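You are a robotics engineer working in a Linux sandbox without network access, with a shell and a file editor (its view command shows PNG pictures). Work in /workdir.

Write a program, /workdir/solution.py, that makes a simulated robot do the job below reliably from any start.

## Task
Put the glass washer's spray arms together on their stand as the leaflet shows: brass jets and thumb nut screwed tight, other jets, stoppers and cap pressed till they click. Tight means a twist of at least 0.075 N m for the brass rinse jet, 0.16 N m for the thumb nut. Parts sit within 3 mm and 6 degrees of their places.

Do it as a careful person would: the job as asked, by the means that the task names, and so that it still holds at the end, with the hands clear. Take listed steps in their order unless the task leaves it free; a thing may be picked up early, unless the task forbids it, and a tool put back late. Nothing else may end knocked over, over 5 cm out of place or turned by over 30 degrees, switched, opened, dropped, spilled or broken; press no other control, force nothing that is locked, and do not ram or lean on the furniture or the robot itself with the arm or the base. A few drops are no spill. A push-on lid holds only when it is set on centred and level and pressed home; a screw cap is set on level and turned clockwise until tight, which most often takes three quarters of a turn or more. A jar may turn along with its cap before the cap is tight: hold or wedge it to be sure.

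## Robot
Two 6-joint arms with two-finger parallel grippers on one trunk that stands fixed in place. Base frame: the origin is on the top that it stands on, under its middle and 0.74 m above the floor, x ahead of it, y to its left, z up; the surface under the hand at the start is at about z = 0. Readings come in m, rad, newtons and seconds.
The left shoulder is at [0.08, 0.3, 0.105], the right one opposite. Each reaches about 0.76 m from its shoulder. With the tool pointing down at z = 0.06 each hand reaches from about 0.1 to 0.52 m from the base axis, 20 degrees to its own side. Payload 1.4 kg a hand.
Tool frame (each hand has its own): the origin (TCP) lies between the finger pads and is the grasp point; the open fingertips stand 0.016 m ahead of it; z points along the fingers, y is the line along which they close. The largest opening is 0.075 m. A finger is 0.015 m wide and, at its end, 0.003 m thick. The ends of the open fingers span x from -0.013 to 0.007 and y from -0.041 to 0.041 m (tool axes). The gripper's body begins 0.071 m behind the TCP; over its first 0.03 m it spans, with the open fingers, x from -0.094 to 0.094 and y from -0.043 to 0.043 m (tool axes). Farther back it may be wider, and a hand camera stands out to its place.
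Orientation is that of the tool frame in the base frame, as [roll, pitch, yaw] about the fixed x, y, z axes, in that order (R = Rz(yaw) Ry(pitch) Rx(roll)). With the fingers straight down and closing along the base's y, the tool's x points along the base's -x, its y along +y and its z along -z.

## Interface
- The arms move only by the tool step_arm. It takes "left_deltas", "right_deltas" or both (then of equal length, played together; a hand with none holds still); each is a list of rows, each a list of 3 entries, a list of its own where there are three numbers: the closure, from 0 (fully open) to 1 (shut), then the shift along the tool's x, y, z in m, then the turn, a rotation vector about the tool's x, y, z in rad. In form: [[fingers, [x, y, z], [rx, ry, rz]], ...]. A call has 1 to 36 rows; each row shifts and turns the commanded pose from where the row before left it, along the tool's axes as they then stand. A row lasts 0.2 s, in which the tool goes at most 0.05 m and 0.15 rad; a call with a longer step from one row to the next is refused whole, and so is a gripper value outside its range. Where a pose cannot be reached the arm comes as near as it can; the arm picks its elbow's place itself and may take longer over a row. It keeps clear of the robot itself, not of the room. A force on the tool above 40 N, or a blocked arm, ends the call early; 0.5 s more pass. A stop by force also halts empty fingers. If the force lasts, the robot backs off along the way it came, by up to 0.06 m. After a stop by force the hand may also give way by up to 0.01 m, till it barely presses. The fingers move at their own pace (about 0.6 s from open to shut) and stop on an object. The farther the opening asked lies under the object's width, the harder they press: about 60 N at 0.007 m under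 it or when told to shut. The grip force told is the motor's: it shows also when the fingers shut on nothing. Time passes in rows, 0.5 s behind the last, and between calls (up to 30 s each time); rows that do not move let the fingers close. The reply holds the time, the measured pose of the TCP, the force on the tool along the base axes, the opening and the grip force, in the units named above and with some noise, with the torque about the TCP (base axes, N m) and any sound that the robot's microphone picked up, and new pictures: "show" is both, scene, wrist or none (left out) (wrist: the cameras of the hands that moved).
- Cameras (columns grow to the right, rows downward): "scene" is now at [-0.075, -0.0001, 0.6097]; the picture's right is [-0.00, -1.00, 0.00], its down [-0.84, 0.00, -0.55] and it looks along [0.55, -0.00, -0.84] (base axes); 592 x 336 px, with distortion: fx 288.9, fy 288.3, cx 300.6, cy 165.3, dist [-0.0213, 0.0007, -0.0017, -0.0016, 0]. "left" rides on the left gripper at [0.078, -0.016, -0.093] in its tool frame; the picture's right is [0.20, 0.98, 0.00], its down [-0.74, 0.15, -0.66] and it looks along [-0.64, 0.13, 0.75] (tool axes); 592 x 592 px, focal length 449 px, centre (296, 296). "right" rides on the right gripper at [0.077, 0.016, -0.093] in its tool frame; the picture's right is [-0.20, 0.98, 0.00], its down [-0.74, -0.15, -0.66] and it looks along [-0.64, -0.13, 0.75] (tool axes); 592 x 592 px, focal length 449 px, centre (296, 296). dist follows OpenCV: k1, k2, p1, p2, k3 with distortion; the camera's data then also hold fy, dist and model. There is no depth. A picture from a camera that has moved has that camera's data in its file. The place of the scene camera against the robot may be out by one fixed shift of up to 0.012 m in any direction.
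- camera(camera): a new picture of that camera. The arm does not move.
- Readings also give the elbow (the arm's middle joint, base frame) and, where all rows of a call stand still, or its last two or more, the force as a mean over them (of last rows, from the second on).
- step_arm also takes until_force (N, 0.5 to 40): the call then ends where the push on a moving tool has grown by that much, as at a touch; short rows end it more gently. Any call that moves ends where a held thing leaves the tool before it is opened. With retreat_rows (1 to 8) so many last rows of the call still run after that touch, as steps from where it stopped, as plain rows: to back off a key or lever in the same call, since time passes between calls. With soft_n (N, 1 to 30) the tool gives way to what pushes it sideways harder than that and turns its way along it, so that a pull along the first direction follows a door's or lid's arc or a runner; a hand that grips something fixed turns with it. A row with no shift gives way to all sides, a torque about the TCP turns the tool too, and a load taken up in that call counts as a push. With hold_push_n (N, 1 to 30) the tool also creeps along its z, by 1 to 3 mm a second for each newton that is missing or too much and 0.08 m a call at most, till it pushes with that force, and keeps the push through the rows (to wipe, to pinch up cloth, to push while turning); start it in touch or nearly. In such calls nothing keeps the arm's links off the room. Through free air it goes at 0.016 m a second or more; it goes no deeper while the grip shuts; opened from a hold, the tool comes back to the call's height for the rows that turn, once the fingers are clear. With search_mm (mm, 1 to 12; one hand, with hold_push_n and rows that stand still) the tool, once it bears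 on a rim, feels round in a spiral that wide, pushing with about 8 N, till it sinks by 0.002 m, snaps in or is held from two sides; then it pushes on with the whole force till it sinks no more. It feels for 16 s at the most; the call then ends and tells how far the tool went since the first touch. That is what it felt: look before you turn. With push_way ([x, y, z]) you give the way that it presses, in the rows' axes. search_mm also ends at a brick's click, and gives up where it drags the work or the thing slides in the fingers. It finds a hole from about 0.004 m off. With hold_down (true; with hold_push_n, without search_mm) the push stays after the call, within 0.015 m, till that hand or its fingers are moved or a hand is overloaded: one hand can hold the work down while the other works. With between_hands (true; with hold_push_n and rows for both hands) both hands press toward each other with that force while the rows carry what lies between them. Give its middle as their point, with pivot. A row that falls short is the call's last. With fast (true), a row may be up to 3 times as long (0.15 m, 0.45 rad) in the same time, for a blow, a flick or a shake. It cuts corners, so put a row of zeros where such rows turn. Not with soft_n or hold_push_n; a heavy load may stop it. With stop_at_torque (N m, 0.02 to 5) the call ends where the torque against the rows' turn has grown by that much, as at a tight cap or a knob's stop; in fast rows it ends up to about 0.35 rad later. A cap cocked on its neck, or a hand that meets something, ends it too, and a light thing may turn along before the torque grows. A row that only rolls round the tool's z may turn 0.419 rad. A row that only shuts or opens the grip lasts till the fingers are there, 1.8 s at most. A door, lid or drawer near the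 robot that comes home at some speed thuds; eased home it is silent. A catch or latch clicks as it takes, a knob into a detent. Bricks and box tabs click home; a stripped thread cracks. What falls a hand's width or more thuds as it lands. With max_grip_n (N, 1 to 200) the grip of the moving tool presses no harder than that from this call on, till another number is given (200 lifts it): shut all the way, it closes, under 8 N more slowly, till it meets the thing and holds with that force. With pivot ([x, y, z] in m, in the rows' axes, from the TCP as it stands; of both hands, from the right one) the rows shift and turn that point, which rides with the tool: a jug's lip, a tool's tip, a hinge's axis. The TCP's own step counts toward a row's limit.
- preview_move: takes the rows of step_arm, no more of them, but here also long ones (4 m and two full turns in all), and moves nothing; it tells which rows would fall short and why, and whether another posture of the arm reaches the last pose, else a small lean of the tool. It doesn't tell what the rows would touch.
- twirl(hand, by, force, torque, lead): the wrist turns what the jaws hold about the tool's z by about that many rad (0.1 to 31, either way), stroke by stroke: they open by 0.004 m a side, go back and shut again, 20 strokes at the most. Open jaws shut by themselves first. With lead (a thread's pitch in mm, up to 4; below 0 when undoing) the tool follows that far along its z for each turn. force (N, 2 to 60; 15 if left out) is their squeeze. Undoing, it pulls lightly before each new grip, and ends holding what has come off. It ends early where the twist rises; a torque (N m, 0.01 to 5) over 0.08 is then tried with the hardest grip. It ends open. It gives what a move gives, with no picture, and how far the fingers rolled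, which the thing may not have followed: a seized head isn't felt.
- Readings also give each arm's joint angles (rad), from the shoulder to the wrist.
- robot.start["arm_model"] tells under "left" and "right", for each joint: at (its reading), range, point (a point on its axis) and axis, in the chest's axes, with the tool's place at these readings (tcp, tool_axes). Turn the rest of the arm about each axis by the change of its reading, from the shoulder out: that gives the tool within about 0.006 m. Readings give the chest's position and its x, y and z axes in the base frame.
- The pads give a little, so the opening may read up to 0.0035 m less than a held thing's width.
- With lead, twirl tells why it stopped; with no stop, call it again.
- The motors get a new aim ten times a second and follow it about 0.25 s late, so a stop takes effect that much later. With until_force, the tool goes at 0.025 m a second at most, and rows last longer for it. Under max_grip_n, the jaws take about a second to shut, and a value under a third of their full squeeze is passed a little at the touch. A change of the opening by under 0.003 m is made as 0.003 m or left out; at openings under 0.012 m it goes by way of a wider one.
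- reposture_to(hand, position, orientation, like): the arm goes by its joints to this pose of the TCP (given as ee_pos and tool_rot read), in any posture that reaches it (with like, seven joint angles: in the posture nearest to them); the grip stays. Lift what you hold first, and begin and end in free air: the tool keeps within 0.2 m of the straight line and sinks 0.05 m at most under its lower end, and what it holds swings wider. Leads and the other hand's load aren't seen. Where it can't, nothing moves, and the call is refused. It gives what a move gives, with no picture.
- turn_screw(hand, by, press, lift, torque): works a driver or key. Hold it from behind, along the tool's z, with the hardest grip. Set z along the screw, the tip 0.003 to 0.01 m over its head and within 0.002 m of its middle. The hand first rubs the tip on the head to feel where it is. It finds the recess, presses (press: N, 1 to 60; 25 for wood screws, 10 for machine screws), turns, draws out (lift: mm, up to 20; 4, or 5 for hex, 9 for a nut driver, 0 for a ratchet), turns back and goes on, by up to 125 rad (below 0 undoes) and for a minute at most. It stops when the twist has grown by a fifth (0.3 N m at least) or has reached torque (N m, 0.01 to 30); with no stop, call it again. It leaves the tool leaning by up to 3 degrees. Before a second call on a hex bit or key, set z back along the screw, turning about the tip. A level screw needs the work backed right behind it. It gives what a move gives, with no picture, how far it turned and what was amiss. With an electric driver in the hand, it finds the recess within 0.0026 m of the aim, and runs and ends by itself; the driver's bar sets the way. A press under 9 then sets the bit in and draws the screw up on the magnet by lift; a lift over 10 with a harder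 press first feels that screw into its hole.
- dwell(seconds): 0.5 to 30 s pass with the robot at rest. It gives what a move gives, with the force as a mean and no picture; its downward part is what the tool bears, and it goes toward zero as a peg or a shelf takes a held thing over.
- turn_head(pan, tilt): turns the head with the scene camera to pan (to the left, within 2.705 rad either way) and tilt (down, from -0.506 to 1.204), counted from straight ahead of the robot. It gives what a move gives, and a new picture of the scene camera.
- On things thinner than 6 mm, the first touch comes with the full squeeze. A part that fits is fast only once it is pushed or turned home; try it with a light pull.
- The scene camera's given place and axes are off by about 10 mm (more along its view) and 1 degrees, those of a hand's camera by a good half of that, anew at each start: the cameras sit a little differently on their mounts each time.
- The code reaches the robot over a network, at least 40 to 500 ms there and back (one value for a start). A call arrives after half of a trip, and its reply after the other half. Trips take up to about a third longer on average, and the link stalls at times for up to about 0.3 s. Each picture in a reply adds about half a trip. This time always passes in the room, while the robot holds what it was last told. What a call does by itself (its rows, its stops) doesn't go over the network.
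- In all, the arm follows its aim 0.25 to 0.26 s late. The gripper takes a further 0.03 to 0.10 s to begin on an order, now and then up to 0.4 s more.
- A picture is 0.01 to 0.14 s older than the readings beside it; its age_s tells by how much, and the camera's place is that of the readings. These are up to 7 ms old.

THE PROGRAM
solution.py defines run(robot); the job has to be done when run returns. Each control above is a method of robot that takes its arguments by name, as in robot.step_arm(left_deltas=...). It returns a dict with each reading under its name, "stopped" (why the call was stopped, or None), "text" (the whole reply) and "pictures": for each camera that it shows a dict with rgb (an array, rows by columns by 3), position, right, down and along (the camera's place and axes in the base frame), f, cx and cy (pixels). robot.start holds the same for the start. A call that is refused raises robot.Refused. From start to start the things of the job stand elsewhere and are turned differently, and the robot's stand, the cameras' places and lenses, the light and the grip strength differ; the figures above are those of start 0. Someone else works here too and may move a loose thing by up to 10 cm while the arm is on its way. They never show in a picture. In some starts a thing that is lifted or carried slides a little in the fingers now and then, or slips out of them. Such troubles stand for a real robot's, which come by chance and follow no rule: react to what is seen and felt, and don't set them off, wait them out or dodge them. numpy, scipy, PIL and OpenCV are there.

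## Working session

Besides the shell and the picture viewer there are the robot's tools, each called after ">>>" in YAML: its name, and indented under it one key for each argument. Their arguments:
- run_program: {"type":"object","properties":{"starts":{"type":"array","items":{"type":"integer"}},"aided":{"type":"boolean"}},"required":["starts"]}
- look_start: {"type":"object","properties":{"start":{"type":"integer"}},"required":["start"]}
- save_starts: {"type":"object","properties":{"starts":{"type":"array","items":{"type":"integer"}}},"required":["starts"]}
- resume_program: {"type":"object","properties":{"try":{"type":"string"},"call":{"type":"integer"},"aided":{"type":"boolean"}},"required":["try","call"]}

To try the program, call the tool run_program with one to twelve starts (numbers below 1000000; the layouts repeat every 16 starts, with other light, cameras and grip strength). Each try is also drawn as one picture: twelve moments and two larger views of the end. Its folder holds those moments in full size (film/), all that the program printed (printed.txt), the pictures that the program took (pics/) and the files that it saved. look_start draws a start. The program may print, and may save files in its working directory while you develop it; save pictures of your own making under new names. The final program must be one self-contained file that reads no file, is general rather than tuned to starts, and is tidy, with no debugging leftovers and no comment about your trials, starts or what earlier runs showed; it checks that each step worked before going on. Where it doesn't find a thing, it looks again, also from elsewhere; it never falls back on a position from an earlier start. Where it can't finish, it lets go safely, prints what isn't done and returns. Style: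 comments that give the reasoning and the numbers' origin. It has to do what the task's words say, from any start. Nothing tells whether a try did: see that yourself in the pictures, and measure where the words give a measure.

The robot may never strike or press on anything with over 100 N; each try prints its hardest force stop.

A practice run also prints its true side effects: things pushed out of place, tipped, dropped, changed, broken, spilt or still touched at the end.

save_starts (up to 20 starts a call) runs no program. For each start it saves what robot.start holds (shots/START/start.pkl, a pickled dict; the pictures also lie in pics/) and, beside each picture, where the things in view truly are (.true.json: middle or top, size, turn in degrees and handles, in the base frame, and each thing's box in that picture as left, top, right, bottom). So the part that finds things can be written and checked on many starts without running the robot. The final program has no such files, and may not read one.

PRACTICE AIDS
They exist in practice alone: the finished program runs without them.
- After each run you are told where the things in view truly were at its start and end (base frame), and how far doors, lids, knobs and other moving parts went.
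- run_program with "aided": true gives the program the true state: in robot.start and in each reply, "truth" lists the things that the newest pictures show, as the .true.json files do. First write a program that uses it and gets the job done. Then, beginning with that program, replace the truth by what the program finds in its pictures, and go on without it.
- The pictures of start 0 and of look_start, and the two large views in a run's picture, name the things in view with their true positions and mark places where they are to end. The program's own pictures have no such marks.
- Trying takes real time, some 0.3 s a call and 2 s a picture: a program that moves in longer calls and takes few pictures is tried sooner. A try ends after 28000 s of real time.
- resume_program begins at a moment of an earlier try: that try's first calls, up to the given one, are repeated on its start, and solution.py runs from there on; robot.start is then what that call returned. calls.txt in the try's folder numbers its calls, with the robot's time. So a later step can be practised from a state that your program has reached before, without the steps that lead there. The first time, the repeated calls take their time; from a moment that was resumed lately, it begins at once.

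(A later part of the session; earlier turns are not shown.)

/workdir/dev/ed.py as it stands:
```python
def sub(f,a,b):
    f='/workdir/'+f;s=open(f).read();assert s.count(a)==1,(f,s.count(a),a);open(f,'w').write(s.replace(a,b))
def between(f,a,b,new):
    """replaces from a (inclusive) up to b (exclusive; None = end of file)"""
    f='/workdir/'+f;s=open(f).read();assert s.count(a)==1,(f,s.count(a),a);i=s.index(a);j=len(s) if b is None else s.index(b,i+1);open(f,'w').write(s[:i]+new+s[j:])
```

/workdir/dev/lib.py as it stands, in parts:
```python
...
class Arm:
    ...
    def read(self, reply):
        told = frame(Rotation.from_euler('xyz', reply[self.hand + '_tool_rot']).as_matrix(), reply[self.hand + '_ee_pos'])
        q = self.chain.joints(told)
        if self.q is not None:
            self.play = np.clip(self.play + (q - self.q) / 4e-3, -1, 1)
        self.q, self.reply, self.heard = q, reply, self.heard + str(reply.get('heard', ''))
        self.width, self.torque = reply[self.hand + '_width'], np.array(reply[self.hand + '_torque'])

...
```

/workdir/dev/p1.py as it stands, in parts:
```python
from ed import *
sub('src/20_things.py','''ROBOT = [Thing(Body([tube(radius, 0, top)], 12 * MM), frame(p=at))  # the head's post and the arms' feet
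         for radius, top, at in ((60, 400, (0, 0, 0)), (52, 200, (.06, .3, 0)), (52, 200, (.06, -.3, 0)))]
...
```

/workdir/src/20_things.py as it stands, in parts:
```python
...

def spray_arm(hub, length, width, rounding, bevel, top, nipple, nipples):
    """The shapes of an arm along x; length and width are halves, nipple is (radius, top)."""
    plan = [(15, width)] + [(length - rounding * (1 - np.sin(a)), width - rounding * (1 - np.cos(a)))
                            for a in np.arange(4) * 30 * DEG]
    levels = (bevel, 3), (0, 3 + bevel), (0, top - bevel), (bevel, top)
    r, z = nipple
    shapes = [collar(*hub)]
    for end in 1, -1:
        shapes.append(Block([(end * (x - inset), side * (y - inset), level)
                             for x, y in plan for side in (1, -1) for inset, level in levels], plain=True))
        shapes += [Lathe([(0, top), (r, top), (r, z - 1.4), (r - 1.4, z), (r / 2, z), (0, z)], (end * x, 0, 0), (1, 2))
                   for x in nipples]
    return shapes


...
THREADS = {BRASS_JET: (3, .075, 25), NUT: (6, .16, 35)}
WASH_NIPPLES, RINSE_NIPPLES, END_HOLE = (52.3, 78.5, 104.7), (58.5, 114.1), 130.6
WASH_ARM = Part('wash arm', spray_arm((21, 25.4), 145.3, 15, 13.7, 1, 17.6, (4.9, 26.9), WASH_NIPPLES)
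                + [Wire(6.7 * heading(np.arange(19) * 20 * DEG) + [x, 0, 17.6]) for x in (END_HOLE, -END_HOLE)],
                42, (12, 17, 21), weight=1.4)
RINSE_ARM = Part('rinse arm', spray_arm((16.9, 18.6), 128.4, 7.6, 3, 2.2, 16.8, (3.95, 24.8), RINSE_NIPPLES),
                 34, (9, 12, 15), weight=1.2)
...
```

```bash
cd /workdir && cat src/80_job.py
```

```text
# ---------------------------------------------------------------- the job

class Unfinished(Exception):
    """A part could not be put in its place."""


class Job(Hands):
    def __init__(self, robot):
        super().__init__(robot)
        self.planner = self.trying = self.stuck = None
        self.last_seen, self.screwed, self.done = {}, 0, []

    def grasp_for(self, arm, thing, after):
        """The best tool pose on a part, given what each hold costs later. The present attitude is a little preferred."""
        poses = thing.pose @ holds(thing.kind)[2]
        cost = self.planner.taking(arm, thing) + after + .4 * norm(offset(poses, arm.pose)[..., 3:], axis=-1)
        if not np.isfinite(cost.min()):
            raise Setback(f'no hold on the {thing.kind.name} will do')
        best = np.unravel_index(cost.argmin(), cost.shape)
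        self.trying = arm, poses[best]
        return holds(thing.kind)[2][best]

    def look_at(self, arm, thing):
        """The part as it turns out to lie in a new picture."""
        view = self.look(arm, thing.middle)
        found = [other for other in self.world.loose(thing.kind) if norm(other.middle - thing.middle) < .025
                 and other in view.fits and view.fits[other].score > (.33 if other.kind.long or other.kind is SLEEVE else .42)]
        if not found:
            if thing in self.world.slots:
                self.world.forget(thing)
            raise Setback(f'no {thing.kind.name} lies there')
        found = min(found, key=lambda other: norm(other.middle - thing.middle))
        if found is not thing and found.pose[:3, 2] @ thing.pose[:3, 2] < .95:
            self.trying = None
            raise Setback(f'the {thing.kind.name} lies otherwise')
        return found

    def pick(self, arm, thing, after):
        kind = thing.kind

        def over(height):
            """The grasp, raised till the pads are that far above the part, or above the spindle that it is on."""
            top = thing.dots[norm(thing.dots - thing.middle, axis=1) < .03, 2].max()
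            if self.on_spindle(thing.pose):
                top, height = SPINDLE_TOP * MM, height / 2
            return raised(thing.pose @ hold, top + height - apply(thing.pose @ hold, PAD)[2])

        hold, self.last_seen[kind] = self.grasp_for(arm, thing, after), thing.middle
        for height in .03, .022, .022:
            self.travel(arm, over(height), kind.width + ROOM)
            say('arrived', (offset(arm.pose, over(height)) * SC).round(1))
            thing = self.look_at(arm, thing)
            hold = self.grasp_for(arm, thing, after)
            miss = offset(over(height), arm.pose)
            if norm(miss[:2]) < 10 * MM and norm(miss[3:]) < .3:
                break
        goal = thing.pose @ hold
        self.world.forget(thing)
        arm.move(over(.013), raised(goal, .5 * MM), pace=.01)
        arm.settle(apply(goal, PAD), PAD, 2.2 * MM, 1.5 * MM)
        say('at grasp', desc(thing), (offset(arm.pose, goal) * SC).round(1))
        arm.grip(0)
        say('width', arm.width, arm.reply[arm.hand + '_grip_force'])
        if not -4.5 * MM < arm.width - kind.width < 3 * MM:
            raise Setback(f'the fingers missed the {kind.name}')
        # The pads centre the part and turn its axis square to them.
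        held = inv(arm.pose) @ thing.pose
        square = rot(np.cross(held[:3, 2], unit(held[:3, 2] * [1, 0, 1]))) @ held[:3, :3]
        arm.held = Thing(kind, frame(square, apply(held, kind.grips[0] * UP) * [1, 0, 1] - kind.grips[0] * square[:, 2]))
        arm.held.doubt = spread((1, .15, 1), (.7, 3, 1 if kind.long else 8))

    def fetch(self, seat):
        """Picks up a part for this seat, and returns where to put it next."""
        known = functools.partial(self.world.loose, seat.kind)
        if not known():
            self.survey()
        if not known() and seat.kind in self.last_seen:
            self.explore(known, self.last_seen[seat.kind], 6)
        if not known() and not self.explore(known):
            raise Setback(f'no {seat.kind.name} is to be seen')
        things, self.stuck = [self.stuck] if self.stuck in known() else known(), None
        thing, cost, arm, after, goal = self.planner.choose(things, seat)
        say('plan', desc(thing), '%.1f' % cost, arm and arm.hand, goal and goal.how)
        shove = cost > AWKWARD and thing.score > .3 and not seat.kind.long and self.planner.shoving(thing)
        if shove:
            self.shove(thing, *shove)
            raise Setback(f'the {seat.kind.name} is hard to get at')
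        if not arm:  # it, or what seems to be in the way, may have been seen wrongly
            self.explore(lambda: False, thing.middle, 2)
            raise Setback(f'no hold on a {seat.kind.name} will do')
        self.pick(arm, thing, after)
        return goal

    def shove(self, thing, arm, first, shift):
        """Pushes a part along the table with the finger tips."""
        self.trying, before = (arm, first), thing.middle
        say('shove', arm.hand, (shift * 1000).round(), first[:3, 0], first[:3, 2])
        self.travel(arm, raised(first, .035), thing.kind.width + ROOM)
        thing = self.look_at(arm, thing)
        first = nudge(first, np.r_[(thing.middle - before)[:2], 0, 0, 0, 0])
        arm.grip(FORK)
        arm.move(raised(first, .012), first, pace=.008)
        arm.settle(apply(first, PAD), PAD, 2.5 * MM, 1.5 * MM)
        say('behind', (offset(arm.pose, first) * SC).round(1))
        self.trying = None
        self.world.forget(thing)
        self.last_seen[thing.kind] = thing.middle + shift
        arm.move(nudge(first, np.r_[shift, 0, 0, 0]), pace=.006)
        say('shoved', (offset(arm.pose, nudge(first, np.r_[shift, 0, 0, 0])) * SC).round(1))
        self.back_off(arm)
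        arm.grip(.075)

    def aim(self, arm, seat, turn, rise):
        """The tool pose that has the held part this far above its seat, turned so about its axis."""
        return raised(seat.pose @ frame(rot(np.multiply.outer(turn, UP))), rise) @ inv(arm.held.pose)

    def short_of(self, arm, seat):
        """How far the held part still is above its seat."""
        return (arm.pose @ arm.held.pose - seat.pose)[2, 3]

    def best_turn(self, arm, seat):
        """The cost of putting the held part on this seat, its turn there, and the height at which to let go."""
        turns = np.array([0, np.pi]) if seat.kind.long else np.arange(48) * 7.5 * DEG
        cost, rises = self.planner.putting(arm, seat, self.aim(arm, seat, turns, 0))
        return cost.min(), turns[cost.argmin()], rises[cost.argmin()]

    def bring(self, arm, seat):
        """Brings the held part over its seat. Returns its turn there and the height at which to let go."""
        for surveyed in False, True:
            cost, turn, rise = self.best_turn(arm, seat)
            if not np.isfinite(cost):
                raise Setback('this hold will not do')
            self.trying = arm, self.aim(arm, seat, turn, 0)
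            self.travel(arm, self.aim(arm, seat, turn, seat.clear + HOVER))
            say('arrived', (offset(arm.pose, self.aim(arm, seat, turn, seat.clear + HOVER)) * SC).round(1), 'cost %.2f rise %d' % (cost, rise * 1000))
            fits = self.look(arm).fits
            if surveyed or any(fits[host].score > .38 and fits[host].all_round > .15
                               for host in (self.world.stand, seat.host) if host in fits):
                return turn, rise
            self.survey()

    def thread_in(self, arm, seat, turn, rise, push=0):
        """Lines the held part up just over its seat and lowers it till it is that far above it. Returns its turn."""
        gap = 3 * MM
        heights = np.array([seat.clear + 5 * MM] * (seat.clear > seat.depth) + [seat.depth + gap])
        arm.move(*self.aim(arm, seat, np.full(len(heights), turn), heights), pace=.008)
        for _ in range(3):
            # The shoulder alone closes the gap, on a slightly slanting arc.
            point = arm.held.pose[:3, 3]
            rate = (lever(arm.pose[:3, :3] @ point) @ arm.chain.rates(arm.q)[1])[:3, 1]
            arm.settle(apply(seat.pose, seat.depth * UP) + rate / rate[2] * gap, point, .75 * MM, 1.5 * MM)
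            self.look(arm)
            miss = apply(arm.pose, arm.held.pose[:3, 3]) - apply(seat.pose, seat.depth * UP)
            say('miss', (miss - rate / rate[2] * miss[2])[:2] * 1000, '%.1f' % (miss[2] * 1000))
            if norm(miss - rate / rate[2] * miss[2]) < 1.1 * MM:
                break
        inside = arm.angles - np.eye(6)[1] * (miss[2] + 2 * MM) / rate[2]
        arm.go([inside, *arm.way(arm.pose_at(inside), self.aim(arm, seat, turn, rise))], .005, free=False, push=push)
        say('down', (offset(arm.pose, self.aim(arm, seat, turn, 0)) * SC).round(1))
        if self.short_of(arm, seat) > seat.depth - 2.5 * MM and not seat.kind.long:
            turn -= self.turn_on(arm, seat, turn, 60 * DEG, 6)  # with all joints moving, a chamfer can steer the hand
        if self.short_of(arm, seat) > seat.depth - 2.5 * MM:
            raise Setback(f'the {seat.kind.name} does not go on')
        return turn

    def turn_on(self, arm, seat, turn, angle, push):
        """Pushes the held part down and turns it clockwise by as much of the angle as the hold allows."""
        angles = np.arange(0, angle + .1, .1)
        poses = self.aim(arm, seat, turn - angles, self.short_of(arm, seat))
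        cost = self.planner.stroking(arm, seat, poses, self.world.obstacles(seat.pose[:3, 3]))[0]
        last = np.cumprod(np.isfinite(cost)).sum() - 2
        if last < 2 or arm.follow(arm.angles_for(poses[1:last + 1]), .04, free=False, push=push):
            return 0
        say('turned on', last * 6, (offset(arm.pose, self.aim(arm, seat, turn - angles[last], 0)) * SC).round(1))
        return angles[last]

    def let_go(self, arm, seat, turn, away=None):
        """Leaves the part on its seat, and checks that it isn't caught higher up."""
        world, thing = self.world, Thing(seat.kind, seat.pose @ frame(rot(turn * UP)))
        if seat.how == 'screw':
            thing.pose = raised(thing.pose, self.short_of(arm, seat))
        arm.let_go(.8 * ROOM)
        world.loosen(world.stand, spread((1, 1, 0), (0, 0, .4)))
        world.attach(thing, seat.host, spread((.3, .3, 1), (.4, .4, .6)))
        self.back_off(arm, away)
        view = self.look(arm)
        score = view.fits[thing].score if thing in view.fits else 0
        say('placed', 'z %.1f' % (1000 * (inv(world.stand.pose) @ thing.pose)[2, 3]), '%.2f' % score)
        if seat.how == 'slip':
            doubt, others = spread((.7, .7, 2), 2), world.in_front(view, thing.middle, seat.kind.radius, thing)
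            fit = max((view.find(seat.kind, raised(thing.pose, height), doubt, 4, others)
                       for height in np.arange(5 * MM, seat.depth + 4 * MM, 5 * MM)), key=lambda fit: fit.score)
            say('higher', '%.1f %.2f' % (1000 * (fit.pose - seat.pose)[2, 3], fit.score))
            if fit.score > max(score + .15, .5) and (fit.pose - seat.pose)[2, 3] > 3 * MM:
                world.forget(thing)
                self.stuck = world.enter(Thing(seat.kind, fit.pose), doubt)
                raise Setback(f'the {seat.kind.name} is caught above its place')
        return thing

    @staticmethod
    def back_off(arm, away=None):
        """Takes the open hand straight up from a part, as far as the arm can."""
        path = arm.angles_for(raised(arm.pose, np.linspace(0, .025, 6)[1:]) if away is None else
                              nudge(arm.pose, np.outer(np.linspace(0, 1, 12)[1:], offset(away, arm.pose))))
        path = path[np.cumprod(arm.chain.slack(path) > .012) > 0]
        if len(path):
            arm.follow(path)

    def rest(self, arm, seat):
        """Sets the part down on the table, to be taken anew."""
        cost, goal, pose = self.planner.setting_down(arm, seat)
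        if not np.isfinite(cost):
            raise Setback('this hold will not do')
        self.trying = arm, goal
        self.travel(arm, raised(goal, HOVER))
        self.look(arm)
        arm.move(arm.grounded(goal), pace=.005, free=False, push=2)
        say('down', (offset(arm.pose, goal) * SC).round(1), 'cost %.2f tilt %d' % (cost, np.degrees(np.arccos((arm.pose @ arm.held.pose)[2, 2]))))
        arm.let_go(ROOM)
        self.last_seen[seat.kind] = self.world.enter(Thing(seat.kind, pose), spread((3, 3, .5), (1, 1, 8))).middle
        self.back_off(arm)
        self.look(arm, pose[:3, 3])

    def slip(self, arm, seat):
        """Slips the part over the spindle, whose shoulder is the narrow place."""
        turn, rise = self.bring(arm, seat)
        top = arm.pose
        turn = self.thread_in(arm, seat, turn, max(rise, seat.depth - 9 * MM))
        if self.short_of(arm, seat) > rise + 3 * MM:
            arm.move(self.aim(arm, seat, turn, rise), pace=.008, free=False)
            say('down', (offset(arm.pose, self.aim(arm, seat, turn, 0)) * SC).round(1))
        return self.let_go(arm, seat, turn, raised(top, -5 * MM))

    def press(self, arm, seat):
        """Presses the part home, harder each time up to the 30 N that a push fit may need, till it clicks."""
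        turn, _ = self.bring(arm, seat)
        arm.heard = ''
        turn = self.thread_in(arm, seat, turn, 0)
        slack = arm.command
        for force in 22, 30, 36:
            if 'snap' not in arm.heard:
                arm.play_rows(arm.rows_through(slack + np.outer([.5, 1, 1, 1, .5, 0], arm.load(force))))
                say('pressed', force, '%.1f' % (self.short_of(arm, seat) * 1000), arm.heard)
        if 'snap' not in arm.heard:
            raise Setback(f'the {seat.kind.name} does not click')
        return self.let_go(arm, seat, turn)

    def screw(self, arm, seat):
        """Sets the part on its thread, and starts it with up to half a turn."""
        turn = self.thread_in(arm, seat, self.bring(arm, seat)[0], 3 * MM, 4)
        self.screwed = self.turn_on(arm, seat, turn, np.pi, 3)
        return self.let_go(arm, seat, turn - self.screwed)

    @staticmethod
    def swing(arm, seat, pose, first, last):
        """The joint angles as a pose of the tool goes clockwise about a seat's axis, from one angle to another."""
        turns = np.linspace(first, last, int(abs(last - first) / .1) + 2)[1:]
        return arm.angles_for(seat.pose @ frame(rot(np.outer(-turns, UP))) @ inv(seat.pose) @ pose)

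    def stroke(self, arm, seat, sweep):
        """Grips the part, turns it and lets go. Tells whether it was tight.

        The pads slip before the thread can take harm. Near its end the turn goes by steps, each with a check: the
        twist read is the true one plus up to 0.1 N m of friction, and a tight hexagon pries the fingers apart.
        """
        turns, tight, squeeze = THREADS[seat.kind]
        arm.grip(0, squeeze)
        try:
            if abs(arm.width - seat.kind.width) > 4 * MM:
                raise Setback(f'the fingers missed the {seat.kind.name}')
            pose, narrowest, done = arm.pose, arm.width, 0
            arm.held = Thing(seat.kind, inv(pose) @ seat.pose)
            while done < sweep - .01:
                slack = (turns - .2) * 2 * np.pi - self.screwed
                step = min(sweep - done, max(slack, 20 * DEG))
                arm.go(self.swing(arm, seat, pose, done, done + step), .04, free=False, push=3 * (self.screwed < 4), twist=.3)
                done, self.screwed, narrowest = done + step, self.screwed + step, min(narrowest, arm.width)
                say('turned %.2f' % (self.screwed / 2 / np.pi), (offset(arm.pose @ arm.held.pose, seat.pose) * SC).round(1), 'T', arm.torque, arm.width, arm.reply[arm.hand + '_grip_force'])
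                if slack < .5 and (arm.torque[2] > tight + .13 or arm.width > narrowest + 1.3 * MM):
                    return True
        finally:
            arm.let_go(ROOM)

    def tighten(self, thing, seat):
        arm, start, sweep = self.planner.strokes(thing, seat)
        say('strokes', arm.hand, '%.1f' % sweep, start[:3, 2])
        self.trying, place = (arm, start), inv(seat.pose) @ start
        self.travel(arm, raised(start, .022), seat.kind.width + ROOM)
        self.look(arm)
        start = seat.pose @ place
        arm.move(raised(start, .013), start, pace=.01)
        self.world.loosen(thing, spread((0, 0, 4), (0, 0, 30)))
        while self.screwed < (THREADS[seat.kind][0] + 3) * 2 * np.pi:
            arm.settle(apply(start, PAD), PAD, 1.5 * MM, 1.5 * MM)
            if self.stroke(arm, seat, sweep):
                thing.pose = frame(thing.pose[:3, :3], seat.pose[:3, 3])
                self.world.loosen(self.world.stand, spread((1, 1, 0), (0, 0, 1)))
                self.back_off(arm)
                self.look(arm)
                return say('home', desc(thing), (offset(thing.pose, seat.pose) * SC).round(1))
            arm.go(self.swing(arm, seat, start, sweep, 0), .04, fast=True)
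        raise Unfinished(f'the {seat.kind.name} does not come tight')

    def recover(self):
        """Keeps a part that is still held. An empty hand opens, backs off and looks what has become of its part."""
        arm = self.busy
        if self.trying:
            self.planner.failures.append(self.trying)
        if arm.held and arm.width > arm.held.kind.width - 6 * MM:
            return
        lost, place = arm.held, apply(arm.pose, PAD)
        if arm.opening == 0:
            arm.let_go(2 * ROOM)
        if place[2] < .03 or lost:
            self.back_off(arm)
        self.look(arm, place, 1)
        if lost:
            self.last_seen[lost.kind] = place * [1, 1, 0]
            self.survey()

    def mount(self, seat):
        """Gets one part onto this seat, by way of rests if need be. A hold that fails three times is given up."""
        goal, thing, tries, trouble = seat, None, 0, None
        for _ in range(20):
            try:
                self.trying = None
                if not thing:
                    if not self.busy.held:
                        goal, tries = self.fetch(seat), 0
                    tries += 1
                    if tries > 3:
                        goal = self.rest_for(self.busy)
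                    thing = getattr(self, goal.how)(self.busy, goal)
                if thing and seat.how == 'screw':
                    self.tighten(thing, seat)
                if thing:
                    self.done.append(seat.kind)
                    save(self, seat.kind.name)
                    return thing
            except (Setback, self.robot.Refused) as setback:
                say('SETBACK', setback)
                trouble = setback
                self.recover()
        raise Unfinished(trouble)

    def rest_for(self, arm):
        """The rest that suits the present hold best; an upright one is preferred."""
        rests = self.planner.rests(arm.held.kind)
        return min(rests, key=lambda rest: self.planner.setting_down(arm, rest)[0] + 2 * (rest is not rests[0]))

    def assemble(self):
        """The leaflet's steps in their order. The heights (mm) are those of the collar, the forks and the nipples."""
        self.begin()
        self.planner, stand = Planner(self.world), self.world.stand

        def on_spindle(kind, z, turn=0):
            return self.mount(Seat(kind, 'slip', stand, (0, 0, z), SPINDLE_SHOULDER - z, SPINDLE_TOP - z, rot(turn * UP)))

        def in_pairs(kind, how, host, x, z, depth):
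            for end in 1, -1:
                self.mount(Seat(kind, how, host, (end * x, 0, z), depth, depth))

        on_spindle(RING, 26.8)
        wash_arm = on_spindle(WASH_ARM, 37.8)
        for kind, x in zip((BLUE_JET, BLUE_JET, ORANGE_JET), WASH_NIPPLES):
            in_pairs(kind, 'press', wash_arm, x, 17.9, 9)
        in_pairs(STOPPER, 'press', wash_arm, END_HOLE, 8.6, 9)
        on_spindle(SLEEVE, 63)
        on_spindle(RING, 85.8)
        rinse_arm = on_spindle(RINSE_ARM, 94.3, np.pi / 2)
        for x in RINSE_NIPPLES:
            in_pairs(BRASS_JET, 'screw', rinse_arm, x, 16.8, 8)
        on_spindle(RING, 113.3)
        self.mount(Seat(NUT, 'screw', stand, (0, 0, SPINDLE_SHOULDER), *[SPINDLE_TOP - SPINDLE_SHOULDER] * 2))
        self.mount(Seat(CAP, 'press', stand, (0, 0, SPINDLE_TOP - 9), 9, 9))

    def leave(self):
        """Sets down what is still held, and takes the hand out of the way."""
        arm = self.busy
        for _ in range(3):
            with contextlib.suppress(Setback, self.robot.Refused):
                if arm.held:
                    self.rest(arm, self.rest_for(arm))
                return self.travel(arm, PARKED)


def run(robot):
    job = Job(robot)
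    try:
        job.assemble()
    except (Unfinished, Setback, robot.Refused) as trouble:
        left = [f'{count - job.done.count(kind)} {kind.name}' for kind, count in INVENTORY.items()
                if job.done.count(kind) < count]
        print(f'Not finished: {trouble}. Not in place: {", ".join(left)}.')
    else:
        print('All parts are in place, clicked in or screwed tight.')
    if job.busy:
        job.leave()
```

```bash
cd /workdir && cat dev/k30.py && cat dev/tail.py && cat dev/h1.py && cat dev/lg.sh && cat build.sh && ls runs | tail -8
```

```text
exec(open('/workdir/dev/h1.py').read())
from scipy.optimize import least_squares
D=pickle.load(open('/workdir/tmp/held.pkl','rb'));key=sys.argv[1]
def mk(d):
    v=View(d['pic']);v.pose=d['mount'];F=[Thing(b,frame(p=s*d['width']/2*EY)) for b,s in zip(FINGERS,(1,-1))];return v,F
class B(Body):
    def __init__(s,shapes):
        s.shapes, s.corners = shapes, np.vstack([shape.corners for shape in shapes]);s.middles = np.array([shape.corners.mean(0) for shape in shapes])
        s.radii = np.array([norm(shape.corners - m, axis=1).max() for shape, m in zip(shapes, s.middles)]);s.middle=np.zeros(3)
def make(p):
    plan=[(p['hr']*.7,p['w'])]+[(p['L']-p['ro']*(1-np.sin(a)),p['w']-p['ro']*(1-np.cos(a))) for a in np.arange(4)*30*DEG]
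    b=p['bev'];levels=(b,p['lo']),(0,p['lo']+b),(0,p['top']-b),(b,p['top']);r,z,c=p['nr'],p['nz'],p['nc'];hc=p['hc']
    shapes=[Lathe([(8.3,0),(p['hr']-hc,0),(p['hr'],hc),(p['hr'],p['hh']-hc),(p['hr']-hc,p['hh']),(p['bo'],p['hh']),(7.45,p['hh']-.85),(7.45,.85)],smooth=(0,1,2,3,5)if 0 else (0,1,2,3,4,6)[:0]+(0,1,2,4,6))]
    for end in 1,-1:
        shapes.append(Block([(end*(x-i),s*(y-i),l) for x,y in plan for s in (1,-1) for i,l in levels],plain=True))
        shapes+=[Lathe([(0,p['top']),(r,p['top']),(r,z-c),(r-c,z),(p['nb'],z),(0,z)],(end*x,0,0),(1,2,3)) for x in NX]
    return B(shapes)
if key=='W': NX=(52,78,104);P=dict(hr=21,hh=24,hc=.6,bo=8.3,w=15,L=144.5,ro=13.7,bev=1,lo=1.5,top=16.3,nr=4.9,nz=25.5,nc=1.4,nb=2.9);use=[0,2,3,4,5,6,7];dz=1.4
else: NX=(58,112);P=dict(hr=16.9,hh=18.6,hc=.5,bo=8.3,w=7.6,L=127,ro=3,bev=2.2,lo=3,top=16.8,nr=3.95,nz=24.8,nc=1.2,nb=2);use=[0,1,2];dz=0
V=[(*mk(D[key][i]),D[key][i]['pose']@frame(p=dz*MM*UP)) for i in use];names=[n for n in P if n not in('ro',)];P0=dict(P)
def even(v,body,M,F,px):
    pts,ways=body.outline(apply(inv(M),v.eye),.35*MM);pl=apply(M,pts);ok=v.shows(pl)
    for o in F: ok[ok]=~o.hides(pl[ok],v.eye)
    pl,uv,n=v.draw(pts[ok],ways[ok],M)
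    if px: k=np.unique((uv/px).round(),axis=0,return_index=True)[1];return pl[k],uv[k],n[k]
    return pl,uv,n
poses=[x[2] for x in V]
for it,reach in enumerate((7,6,4,4,3,3,2)):
    body=make(P);bodies=[make({**P,n:P[n]+.15}) for n in names];A=[];b=[]
    for k,((v,F,_),M) in enumerate(zip(V,poses)):
        pl,uv,n=even(v,body,M,F,4);miss,w=v.seek(uv,n,reach);w=np.sqrt(w/(1+(miss/(reach/2))**2)**2)
        J=np.zeros((len(uv),len(names)+6*len(V)));J[:,len(names)+6*k:][:,:6]=v.rates(pl,n,M)
        for j,bd in enumerate(bodies):
            _,u2,n2=even(v,bd,M,F,0);dd,i=cKDTree(u2).query(uv,4);i=i[np.arange(len(uv)),np.abs((n2[i]*n[:,None]).sum(2)).argmax(1)];J[:,j]=np.clip(((u2[i]-uv)*n).sum(1),-2,2)/.15
        A.append(J*w[:,None]);b.append(miss*w);r=np.zeros((2,J.shape[1]));r[0,len(names)+6*k+1]=3000;r[1,len(names)+6*k+3:][:3]=300*np.cross(M[:3,2],EY);A.append(r);b.append([-3000*M[1,3],-300*M[1,2]])
    r=np.eye(len(names),J.shape[1])*1.5;A.append(r);b.append(1.5*np.array([P0[n]-P[n] for n in names]))
    x=np.linalg.lstsq(np.vstack(A),np.concatenate(b),rcond=None)[0]
    for j,n in enumerate(names): P[n]=float(max(P[n]+x[j],.2 if n!='lo' else -9))
    poses=[nudge(M,x[len(names)+6*k:][:6]) for k,M in enumerate(poses)]
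    if it%2==0: print({n:round(P[n],2) for n in names},flush=True)
body=make(P);ims=[]
for (v,F,_),M in zip(V,poses):
    pl,uv,n=even(v,body,M,F,5);miss,w=v.seek(uv,n,2);print((M[:3,3]*1000).round(1),M[:3,2].round(3),'%.2f'%(w*np.exp(-.5*miss**2)).mean())
    im=cv2.resize(v.rgb[:,:,::-1],None,fx=1.5,fy=1.5,interpolation=cv2.INTER_CUBIC);im=(255*(im/255.)**.7).astype(np.uint8)
    for p in uv: cv2.circle(im,tuple((((p+.5)*1.5-.5)*8).astype(int)),7,(0,255,255),-1,cv2.LINE_AA,3)
    ims.append(im[::-1,::-1][250:,:])
ims+=[ims[0]*0]*4;cv2.imwrite('/workdir/tmp/a%s.png'%key,np.vstack([np.hstack(ims[0:2]),np.hstack(ims[2:4])]))
# ---- development only
import pickle,io,time,os,sys,traceback
np.set_printoptions(suppress=True,linewidth=200,precision=2)
G=globals();KEEP=True
class Pk(pickle.Pickler):
    def persistent_id(s,o):
        if isinstance(o,Rec): return 'robot'
        if isinstance(o,(type,Body)):
            for n,x in G.items():
                if x is o and (isinstance(o,Body) or o.__module__==Body.__module__): return n
class Un(pickle.Unpickler):
    def persistent_load(s,n): return REC if n=='robot' else G[n]
class Rec:
    def __init__(s,robot): s.robot,s.start,s.Refused,s.n,s.log,s.t=robot,robot.start,robot.Refused,0,[],0
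    def __getattr__(s,n):
        def f(**k):
            r=getattr(s.robot,n)(**k);s.n+=1;s.t=r.get('time',s.t);s.log.append((n,k,r))
            if r.get('stopped'): say('STOPPED',n,r['stopped'])
            for key in r:
                if 'heard' in key or 'out of reach' in key: say('  >>',key,r[key])
            return r
        return f
def say(*a): print('[%d %.0fs c%.0f]'%(REC.n,REC.t,time.process_time()),*a,file=LOG,flush=True)
def save(job,name):
    with open('ck_%d_%s.pkl'%(REC.n,name.replace(' ','_')),'wb') as f: Pk(f).dump((job,REC.n,REC.start))
def load(path):
    job,REC.n,REC.start=Un(open(path,'rb')).load();return job
def overlay(v,things,k=1,gap=5):
    im=cv2.resize((255*(v.rgb[:,:,::-1]/255.)**.75).astype(np.uint8),None,fx=k,fy=k,interpolation=cv2.INTER_CUBIC)
    for t,col,oth in things:
        for p in v.draw(*v.edges(t.kind,t.pose,gap,oth),t.pose)[1]: cv2.circle(im,tuple((((p+.5)*k-.5)*8).astype(int)),7,col,-1,cv2.LINE_AA,3)
    return np.ascontiguousarray(im[::-1,::-1])
def nm(t): return getattr(t.kind,'name',None) or [n for n,x in G.items() if x is t.kind][0]
def desc(t): return '%s(%d,%d,%d t%d s%.2f)'%(nm(t),*t.middle*1000,np.degrees(np.arccos(np.clip(t.pose[2,2],-1,1))),t.score)
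SC=np.array([1000]*3+[57.3]*3)
_look=Hands.look
def look(self,arm,*a,**k):
    p0=arm.pose_at(arm.angles);a0=arm.angles;before=set(self.world.things);v=_look(self,arm,*a,**k);w=self.world
    o='look %s d=%s'%(arm.hand[0],(offset(arm.pose_at(a0),p0)*SC).round(1))+' '+' '.join('%s:%.2f/%.2f'%(nm(t)[:5],f.score,f.all_round) for t,f in v.fits.items() if f.score and t.kind.radius>.05)
    if arm.held: h=arm.held;o+=' HELD %.2f p%s ax%s'%(h.score,(h.pose[:3,3]*1000).round(1),(h.pose[:3,2]).round(3))
    o+=''.join(' +'+desc(t) for t in w.things if t not in before)+''.join(' -'+desc(t) for t in before if t not in w.slots)
    say(o);free=v.free;v.free=np.ones_like(free)
    L=[(t,(0,255,0) if isinstance(t.kind,Part) else (0,0,255),w.in_front(v,t.middle,t.kind.radius,t)+arm.fingers()) for t in v.fits if t in w.slots]
    if arm.held: L.append((Thing(arm.held.kind,arm.pose@arm.held.pose),(0,255,255),arm.fingers()))
    im=overlay(v,L,1.5);v.free=free;cv2.putText(im,str(REC.n),(5,25),0,.9,(0,255,255),2);cv2.imwrite('v%03d.jpg'%REC.n,im);return v
Hands.look=look
_follow=Arm.follow;MOVES=[]
def follow(self,path,pace=.015,free=True,**k):
    q=self.timed(path,pace,k.get('fast',False));b=self.bias;r=_follow(self,path,pace,free,**k)
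    if free and not r: MOVES.append((REC.n,self.hand,q,self.angles,b))
    return r
Arm.follow=follow
real_run=run
def run(robot):
    global REC,LOG
    REC=Rec(robot);LOG=open('log.txt','w')
    try: experiment(REC)
    except Exception: traceback.print_exc(file=LOG);traceback.print_exc(limit=-2)
    finally:
        say('end');pickle.dump(MOVES,open('moves.pkl','wb'));pickle.dump((REC.start,[(n,k,{a:({c:{x:y for x,y in p.items() if x!='rgb' or KEEP} for c,p in b.items()} if a=='pictures' else b) for a,b in r.items()}) for n,k,r in REC.log]),open('log.pkl','wb'))
import sys,pickle,os;os.makedirs('/workdir/tmp/fk',exist_ok=True);os.chdir('/workdir/tmp/fk')
exec(compile(open('/workdir/dev/lib.py').read()+open('/workdir/dev/tail.py').read(),'lib','exec'))
class St: 
    start=None;Refused=Exception
REC=Rec(St);LOG=sys.stdout
def replay(job,L,f):
    for i,(n,kw,r) in enumerate(L):
        if n=='step_arm':
            for a in job.arms:
                if a.hand+'_deltas' in kw: a.read(r)
        elif n=='camera':
            a=[a for a in job.arms if a.hand==kw['camera']][0];p=r['pictures'][a.hand];a.q=a.chain.joints(camera_pose(p)@inv(a.told_mount));f(i,a,p)
#!/bin/sh
# lg.sh run start [from [to]] : compact log
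awk -v a=${3:-0} -v b=${4:-99999} '{n=substr($1,2)+0} n>=a && n<=b' /workdir/runs/$1_start$2/log.txt | sed -E 's/ (STAND|JET_B|ARM_B|rinse|wash ):[0-9.]+\/[0-9.]+//g; s/ +/ /g; s/ c[0-9]+\]/]/' | cut -c1-${W:-150}
#!/bin/sh
# ./build.sh: lib.py only; ./build.sh dev: solution.py = sections + dev/tail.py + dev/exp.py; ./build.sh final: sections only
cd /workdir; cat src/*.py > dev/lib.py
[ "$1" = final ] && cp dev/lib.py solution.py
[ "$1" = dev ] && cat dev/lib.py dev/tail.py dev/exp.py > solution.py
python3 -m py_compile dev/lib.py solution.py
031_start3
031_start4
031_start6
031_start9
032_start3
032_start4
032_start6
032_start8
```

```bash
cd /workdir && for s in 3 4 8; do echo start $s; grep -E "placed|home" runs/032_start$s/log.txt | sed -E 's/^\[[^]]*\] //' | awk '{printf "%s ", $3}'; echo; done; ls runs/032_start3 | grep -v -E "^v[0-9]+|^ck_" ; tail -30 runs/032_start3/printed.txt | cut -c1-300
```

```text
start 3
26.8 37.8 37.7 56.6 56.5 56.5 55.8 56.5 56.2 47.4 46.2 63.0 85.4 94.5 114.5 jet(376,-108,120 114.0 jet(259,-105,121 113.5 jet(432,-110,120 114.6 jet(204,-103,122 113.0 130.1 nut(317,-107,131 139.0 
start 4
26.9 37.8 56.6 56.3 57.2 55.7 56.8 55.7 47.2 46.5 63.5 85.8 94.1 115.0 jet(415,-47,121 114.8 jet(297,-48,122 113.7 jet(470,-47,120 115.3 jet(243,-48,122 113.2 130.0 nut(356,-48,131 138.9 
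start 8
26.7 37.9 56.2 56.6 56.4 56.6 56.3 56.5 46.9 46.4 62.7 85.9 94.5 113.8 jet(397,-120,121 114.9 jet(280,-119,120 115.7 jet(453,-122,120 115.4 jet(225,-119,122 113.3 130.2 nut(338,-120,131 139.1 
calls.txt
film
film.png
log.pkl
log.txt
moves.pkl
pics
printed.txt
solution.py
All parts are in place, clicked in or screwed tight.
```

```bash
cd /workdir && for s in 3 4 8 6; do echo start $s; grep -E "SETBACK|STOPPED" runs/032_start$s/log.txt | sed -E 's/ c[0-9]+\]/]/' | cut -c1-110; tail -1 runs/032_start$s/log.txt; done
```

```text
start 3
[57 190s] SETBACK the wash arm is caught above its place
[139 404s] SETBACK the blue jet does not go on
[154 436s] SETBACK the blue jet lies otherwise
[229 637s] SETBACK the stopper does not click
[237 655s] SETBACK the stopper does not go on
[255 701s] SETBACK the stopper lies otherwise
[263 739s] SETBACK the stopper is hard to get at
[711 2063s c353] end
start 4
[82 280s] SETBACK the blue jet lies otherwise
[120 367s] SETBACK the blue jet lies otherwise
[259 713s] SETBACK the orange jet lies otherwise
[322 886s] SETBACK the stopper does not click
[353 958s] SETBACK no sleeve lies there
[580 1545s] SETBACK the brass jet does not go on
[786 2086s] SETBACK no hold on a thumb nut will do
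[927 2464s c474] end
start 8
[74 245s] SETBACK no blue jet lies there
[175 466s] SETBACK no stopper lies there
[180 496s] SETBACK no stopper lies there
[226 640s] SETBACK no sleeve lies there
[236 707s] STOPPED step_arm stopped in row 11 (left hand): the held thing left the tool; the commanded pose is
[237 708s] SETBACK stopped in row 11 (left hand): the held thing left the tool; the commanded pose is now the 
[244 745s] SETBACK the sleeve lies otherwise
[270 823s] SETBACK no ring lies there
[273 838s] SETBACK no ring lies there
[684 1984s c468] end
start 6
[20 103s] SETBACK no ring lies there
[25 132s] SETBACK the fingers missed the ring
[31 160s] SETBACK the ring lies otherwise
[76 305s] SETBACK the wash arm does not go on
[95 344s] SETBACK the wash arm does not go on
[114 381s] SETBACK the wash arm does not go on
[157 500s] SETBACK the wash arm does not go on
[180 568s] SETBACK the wash arm does not go on
[251 763s] SETBACK the blue jet does not go on
[261 785s] SETBACK the blue jet does not go on
[268 799s] SETBACK the blue jet does not go on
[298 892s] SETBACK no way is clear
[311 944s] SETBACK no way is clear
[367 1121s] SETBACK the orange jet lies otherwise
[437 1368s] SETBACK the fingers missed the stopper
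[443 1405s] SETBACK no stopper lies there
[447 1441s] STOPPED step_arm stopped in row 29 (right hand): the arm was blocked (arm near the robot's body); 
[448 1442s] SETBACK stopped in row 29 (right hand): the arm was blocked (arm near the robot's body); the comma
[456 1474s] SETBACK the stopper is hard to get at
[461 1502s] SETBACK the stopper lies otherwise
[466 1538s] SETBACK no stopper lies there
[472 1571s] SETBACK the stopper lies otherwise
[477 1608s] SETBACK no stopper lies there
[483 1640s] SETBACK the stopper lies otherwise
[488 1678s] SETBACK no stopper lies there
[494 1710s] SETBACK the stopper lies otherwise
[502 1761s] SETBACK the stopper is hard to get at
[515 1811s] SETBACK no way is clear
[545 1916s] SETBACK the fingers missed the stopper
[588 2085s] SETBACK right hand out of reach, approached as far as the arm can
[590 2100s] SETBACK right hand out of reach, approached as far as the arm can
[592 2111s] SETBACK right hand out of reach, approached as far as the arm can
[594 2121s] SETBACK right hand out of reach, approached as far as the arm can
[596 2131s] SETBACK right hand out of reach, approached as far as the arm can
[598 2141s] SETBACK right hand out of reach, approached as far as the arm can
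[600 2152s] SETBACK right hand out of reach, approached as far as the arm can
[602 2163s] SETBACK right hand out of reach, approached as far as the arm can
[605 2175s] SETBACK right hand out of reach, approached as far as the arm can
[608 2188s] SETBACK right hand out of reach, approached as far as the arm can
[611 2200s] SETBACK right hand out of reach, approached as far as the arm can
[613 2210s] SETBACK right hand out of reach, approached as far as the arm can
[615 2221s] SETBACK right hand out of reach, approached as far as the arm can
[617 2233s] SETBACK right hand out of reach, approached as far as the arm can
[620 2247s] SETBACK right hand out of reach, approached as far as the arm can
[623 2259s] SETBACK right hand out of reach, approached as far as the arm can
[626 2271s] SETBACK right hand out of reach, approached as far as the arm can
[629 2283s] SETBACK right hand out of reach, approached as far as the arm can
[632 2296s] SETBACK right hand out of reach, approached as far as the arm can
[635 2308s] SETBACK right hand out of reach, approached as far as the arm can
[642 2317s c978] end
```

```bash
cd /workdir && cp -r src tmp/src_032 && python3 - <<'E'
exec(open('dev/ed.py').read())
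f='src/20_things.py'
sub(f,'''def spray_arm(hub, length, width, rounding, bevel, top, nipple, nipples):
    """The shapes of an arm along x; length and width are halves, nipple is (radius, top)."""''','''def spray_arm(hub, length, width, rounding, bevel, under, top, nipple, nipples):
    """The shapes of an arm along x; length and width are halves, hub and nipple are (radius, top)."""''')
sub(f,"levels = (bevel, 3), (0, 3 + bevel),","levels = (bevel, under), (0, under + bevel),")
sub(f,"(r, z - 1.4), (r - 1.4, z), (r / 2, z), (0, z)], (end * x, 0, 0), (1, 2))","(r, z - 1.5), (r - 1.5, z), (.55 * r, z), (0, z)], (end * x, 0, 0), (1, 2))")
sub(f,"(52.3, 78.5, 104.7), (58.5, 114.1), 130.6","(52, 78, 104), (58, 112), 130")
sub(f,"spray_arm((21, 25.4), 145.3, 15, 13.7, 1, 17.6, (4.9, 26.9), WASH_NIPPLES)","spray_arm((21, 25.5), 145.2, 15, 13.7, 1.2, 1, 17.8, (5, 26.8), WASH_NIPPLES)")
sub(f,"+ [x, 0, 17.6])","+ [x, 0, 17.8])")
sub(f,"spray_arm((16.9, 18.6), 128.4, 7.6, 3, 2.2, 16.8, (3.95, 24.8), RINSE_NIPPLES)","spray_arm((16.9, 18.2), 127, 7.8, 3, 2.9, 1.7, 16.6, (3.85, 25), RINSE_NIPPLES)")
f='src/80_job.py'
sub(f,"wash_arm, x, 17.9, 9)","wash_arm, x, 18.2, 8.6)")
sub(f,"END_HOLE, 8.6, 9)","END_HOLE, 8.8, 9)")
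E
./build.sh; cat dev/k29.py | head -30; W=200 dev/lg.sh 032 6 55 120
```

```text
exec(open('/workdir/dev/h1.py').read())
import glob,re
SET={'W':[('032_start6',59),('032_start6',163),('032_start3',49),('032_start3',67),('032_start4',64),('032_start8',42),('027_start0',48),('032_start6',117)],
     'R':[('032_start3',353),('032_start4',405),('032_start8',302),('027_start0',233)]}
D={}
for key,items in SET.items():
  kind=WASH_ARM if key=='W' else RINSE_ARM;D[key]=[]
  for run,n in items:
    job=load(glob.glob('/workdir/runs/%s/ck_*wash_arm.pkl'%run)[0]);S,L=pickle.load(open('/workdir/runs/%s/log.pkl'%run,'rb'))
    name,kw,r=L[n-1];hand=kw['camera'];a=[a for a in job.arms if a.hand==hand][0];width=[x[2][hand+'_width'] for x in L[:n] if hand+'_width' in x[2]][-1]
    l=[l for l in open('/workdir/runs/%s/log.txt'%run) if l.startswith('[%d '%n) and 'HELD' in l][0];p=np.array(re.search(r' p\[([^\]]*)\]',l).group(1).split(),float)*MM;ax=unit(np.array(re.search(r'ax\[([^\]]*)\]',l).group(1).split(),float))
    D[key].append(dict(pic=r['pictures'][hand],mount=a.mount,width=width,p=p,ax=ax,name='%s %d'%(run,n)))
def mk(d):
    v=View(d['pic']);v.pose=d['mount'];F=[Thing(b,frame(p=s*d['width']/2*EY)) for b,s in zip(FINGERS,(1,-1))];return v,F
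ims=[]
for key in D:
  kind=WASH_ARM if key=='W' else RINSE_ARM
  for d in D[key]:
    v,F=mk(d);x=unit(np.cross(EY,d['ax']));R0=np.c_[x,np.cross(d['ax'],x),d['ax']];best=None
    for yaw in range(-90,90,15):
      for k in range(2):
        f=v.find(kind,frame(R0@rot(yaw*DEG*UP),d['p']+k*np.array([-4,0,5])*MM),spread((4,.3,4),(4,6,6)),4,F)
        if best is None or f.score>best.score: best=f;by=yaw
    d['pose']=best.pose;print(d['name'],by,'%.2f %.2f'%(best.score,best.all_round),(best.pose[:3,3]*1000).round(1),(d['p']*1000).round(1),best.pose[:3,2],d['width'],flush=True)
    ims.append(overlay(v,[(Thing(kind,best.pose),(0,255,255),F)],1)[150:,:])
pickle.dump(D,open('/workdir/tmp/held.pkl','wb'))
cv2.imwrite('/workdir/tmp/a.png',np.vstack([np.hstack(ims[i:i+3]) for i in range(0,12,3)]))
[56 258s] at grasp wash arm(310,338,36 t1 s0.55) [ 0.9 0.4 0.7 0.2 -0.2 -0.2]
[57 260s] width 0.0413 57.3
[58 266s] arrived [-0.2 -3.1 -2.1 -0.4 -0.4 -0. ] cost 0.81 rise 21
[59 266s] look l d=[-3.4 0.4 -1.4 0.1 0. -0. ] HELD 0.44 p[13.5 -0. 26.3] ax[-0.49 -0.01 -0.87]
[65 280s] look l d=[-0.2 -0.1 1.1 -0.1 -0. -0. ] HELD 0.44 p[13.6 -0. 26.2] ax[-0.5 -0.01 -0.87]
[65 280s] miss [ 0.47 -7.31] 26.4
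[70 290s] look l d=[ 0. -0.1 0.3 -0.1 -0. 0. ] HELD 0.37 p[14.1 -0.1 26.3] ax[-0.54 -0.01 -0.84]
[70 290s] miss [ 1.92 -8.15] 25.8
[75 301s] look l d=[-0. -0. 0.3 -0.1 0. -0. ] HELD 0.36 p[14.2 -0.1 26.2] ax[-0.54 -0.01 -0.84]
[75 301s] miss [ 2.88 -7.89] 25.8
[76 305s] down [ 15.5 -21.8 92.4 -6.6 -3.2 0.3]
[76 305s] SETBACK the wash arm does not go on
[77 308s] arrived [ 6.3 -4.4 -11.9 0.3 0.8 0.3] cost 2.36 rise 21
[78 308s] look l d=[ 1. 0.7 -0.2 0.1 -0.1 0.1] HELD 0.06 p[14.2 -0.1 26.2] ax[-0.54 -0.01 -0.84]
[84 321s] look l d=[-0.7 -0.4 -0.5 -0. 0. -0.1] HELD 0.10 p[14.2 -0.1 26.2] ax[-0.54 -0.01 -0.84]
[84 321s] miss [ 3.14 -4.83] 8.0
[89 330s] look l d=[-0.2 0.5 -0.5 0.1 -0. -0. ] HELD 0.08 p[14.2 -0.1 26.2] ax[-0.54 -0.01 -0.84]
[89 330s] miss [ 3. -5.35] 7.1
[94 339s] look l d=[ 0.3 -0.1 0.1 -0.1 0. 0. ] HELD 0.08 p[14.2 -0.1 26.2] ax[-0.54 -0.01 -0.84]
[94 339s] miss [ 2.53 -4.66] 6.7
[95 344s] down [ 0.4 -2.9 90.5 -2.1 -0.6 -0.7]
[95 344s] SETBACK the wash arm does not go on
[96 347s] arrived [ 3.6 -3.4 -19.1 1.5 0.8 0.1] cost 3.86 rise 21
[97 347s] look l d=[-0.1 -0.2 0.3 -0. -0. 0. ] HELD 0.07 p[14.2 -0.1 26.2] ax[-0.54 -0.01 -0.84]
[103 359s] look l d=[ 0.5 0.5 -0.1 0. -0. 0. ] HELD 0.12 p[14.2 -0.1 26.2] ax[-0.54 -0.01 -0.84]
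[103 359s] miss [ 1.68 -3.17] 7.1
[108 368s] look l d=[-0.2 -0.1 -0.1 0. -0. -0. ] HELD 0.10 p[14.2 -0.1 26.2] ax[-0.54 -0.01 -0.84]
[108 368s] miss [ 1.9 -3.25] 6.4
[113 377s] look l d=[-0.1 0. -0.1 0. -0. -0. ] HELD 0.09 p[14.2 -0.1 26.2] ax[-0.54 -0.01 -0.84]
[113 377s] miss [ 1.78 -3.3 ] 5.7
[114 381s] down [ 0.2 -1.9 89.9 -1.5 -0.7 -0.2]
[114 381s] SETBACK the wash arm does not go on
[117 390s] look l d=[ 0. 0.3 -2.8 0.4 0.1 0. ] HELD 0.09 p[14.2 -0.1 26.2] ax[-0.54 -0.01 -0.84]
[118 393s] down [-6.9 -4.2 1.2 -1.3 2.7 -0.7] cost 0.32 tilt 2
```

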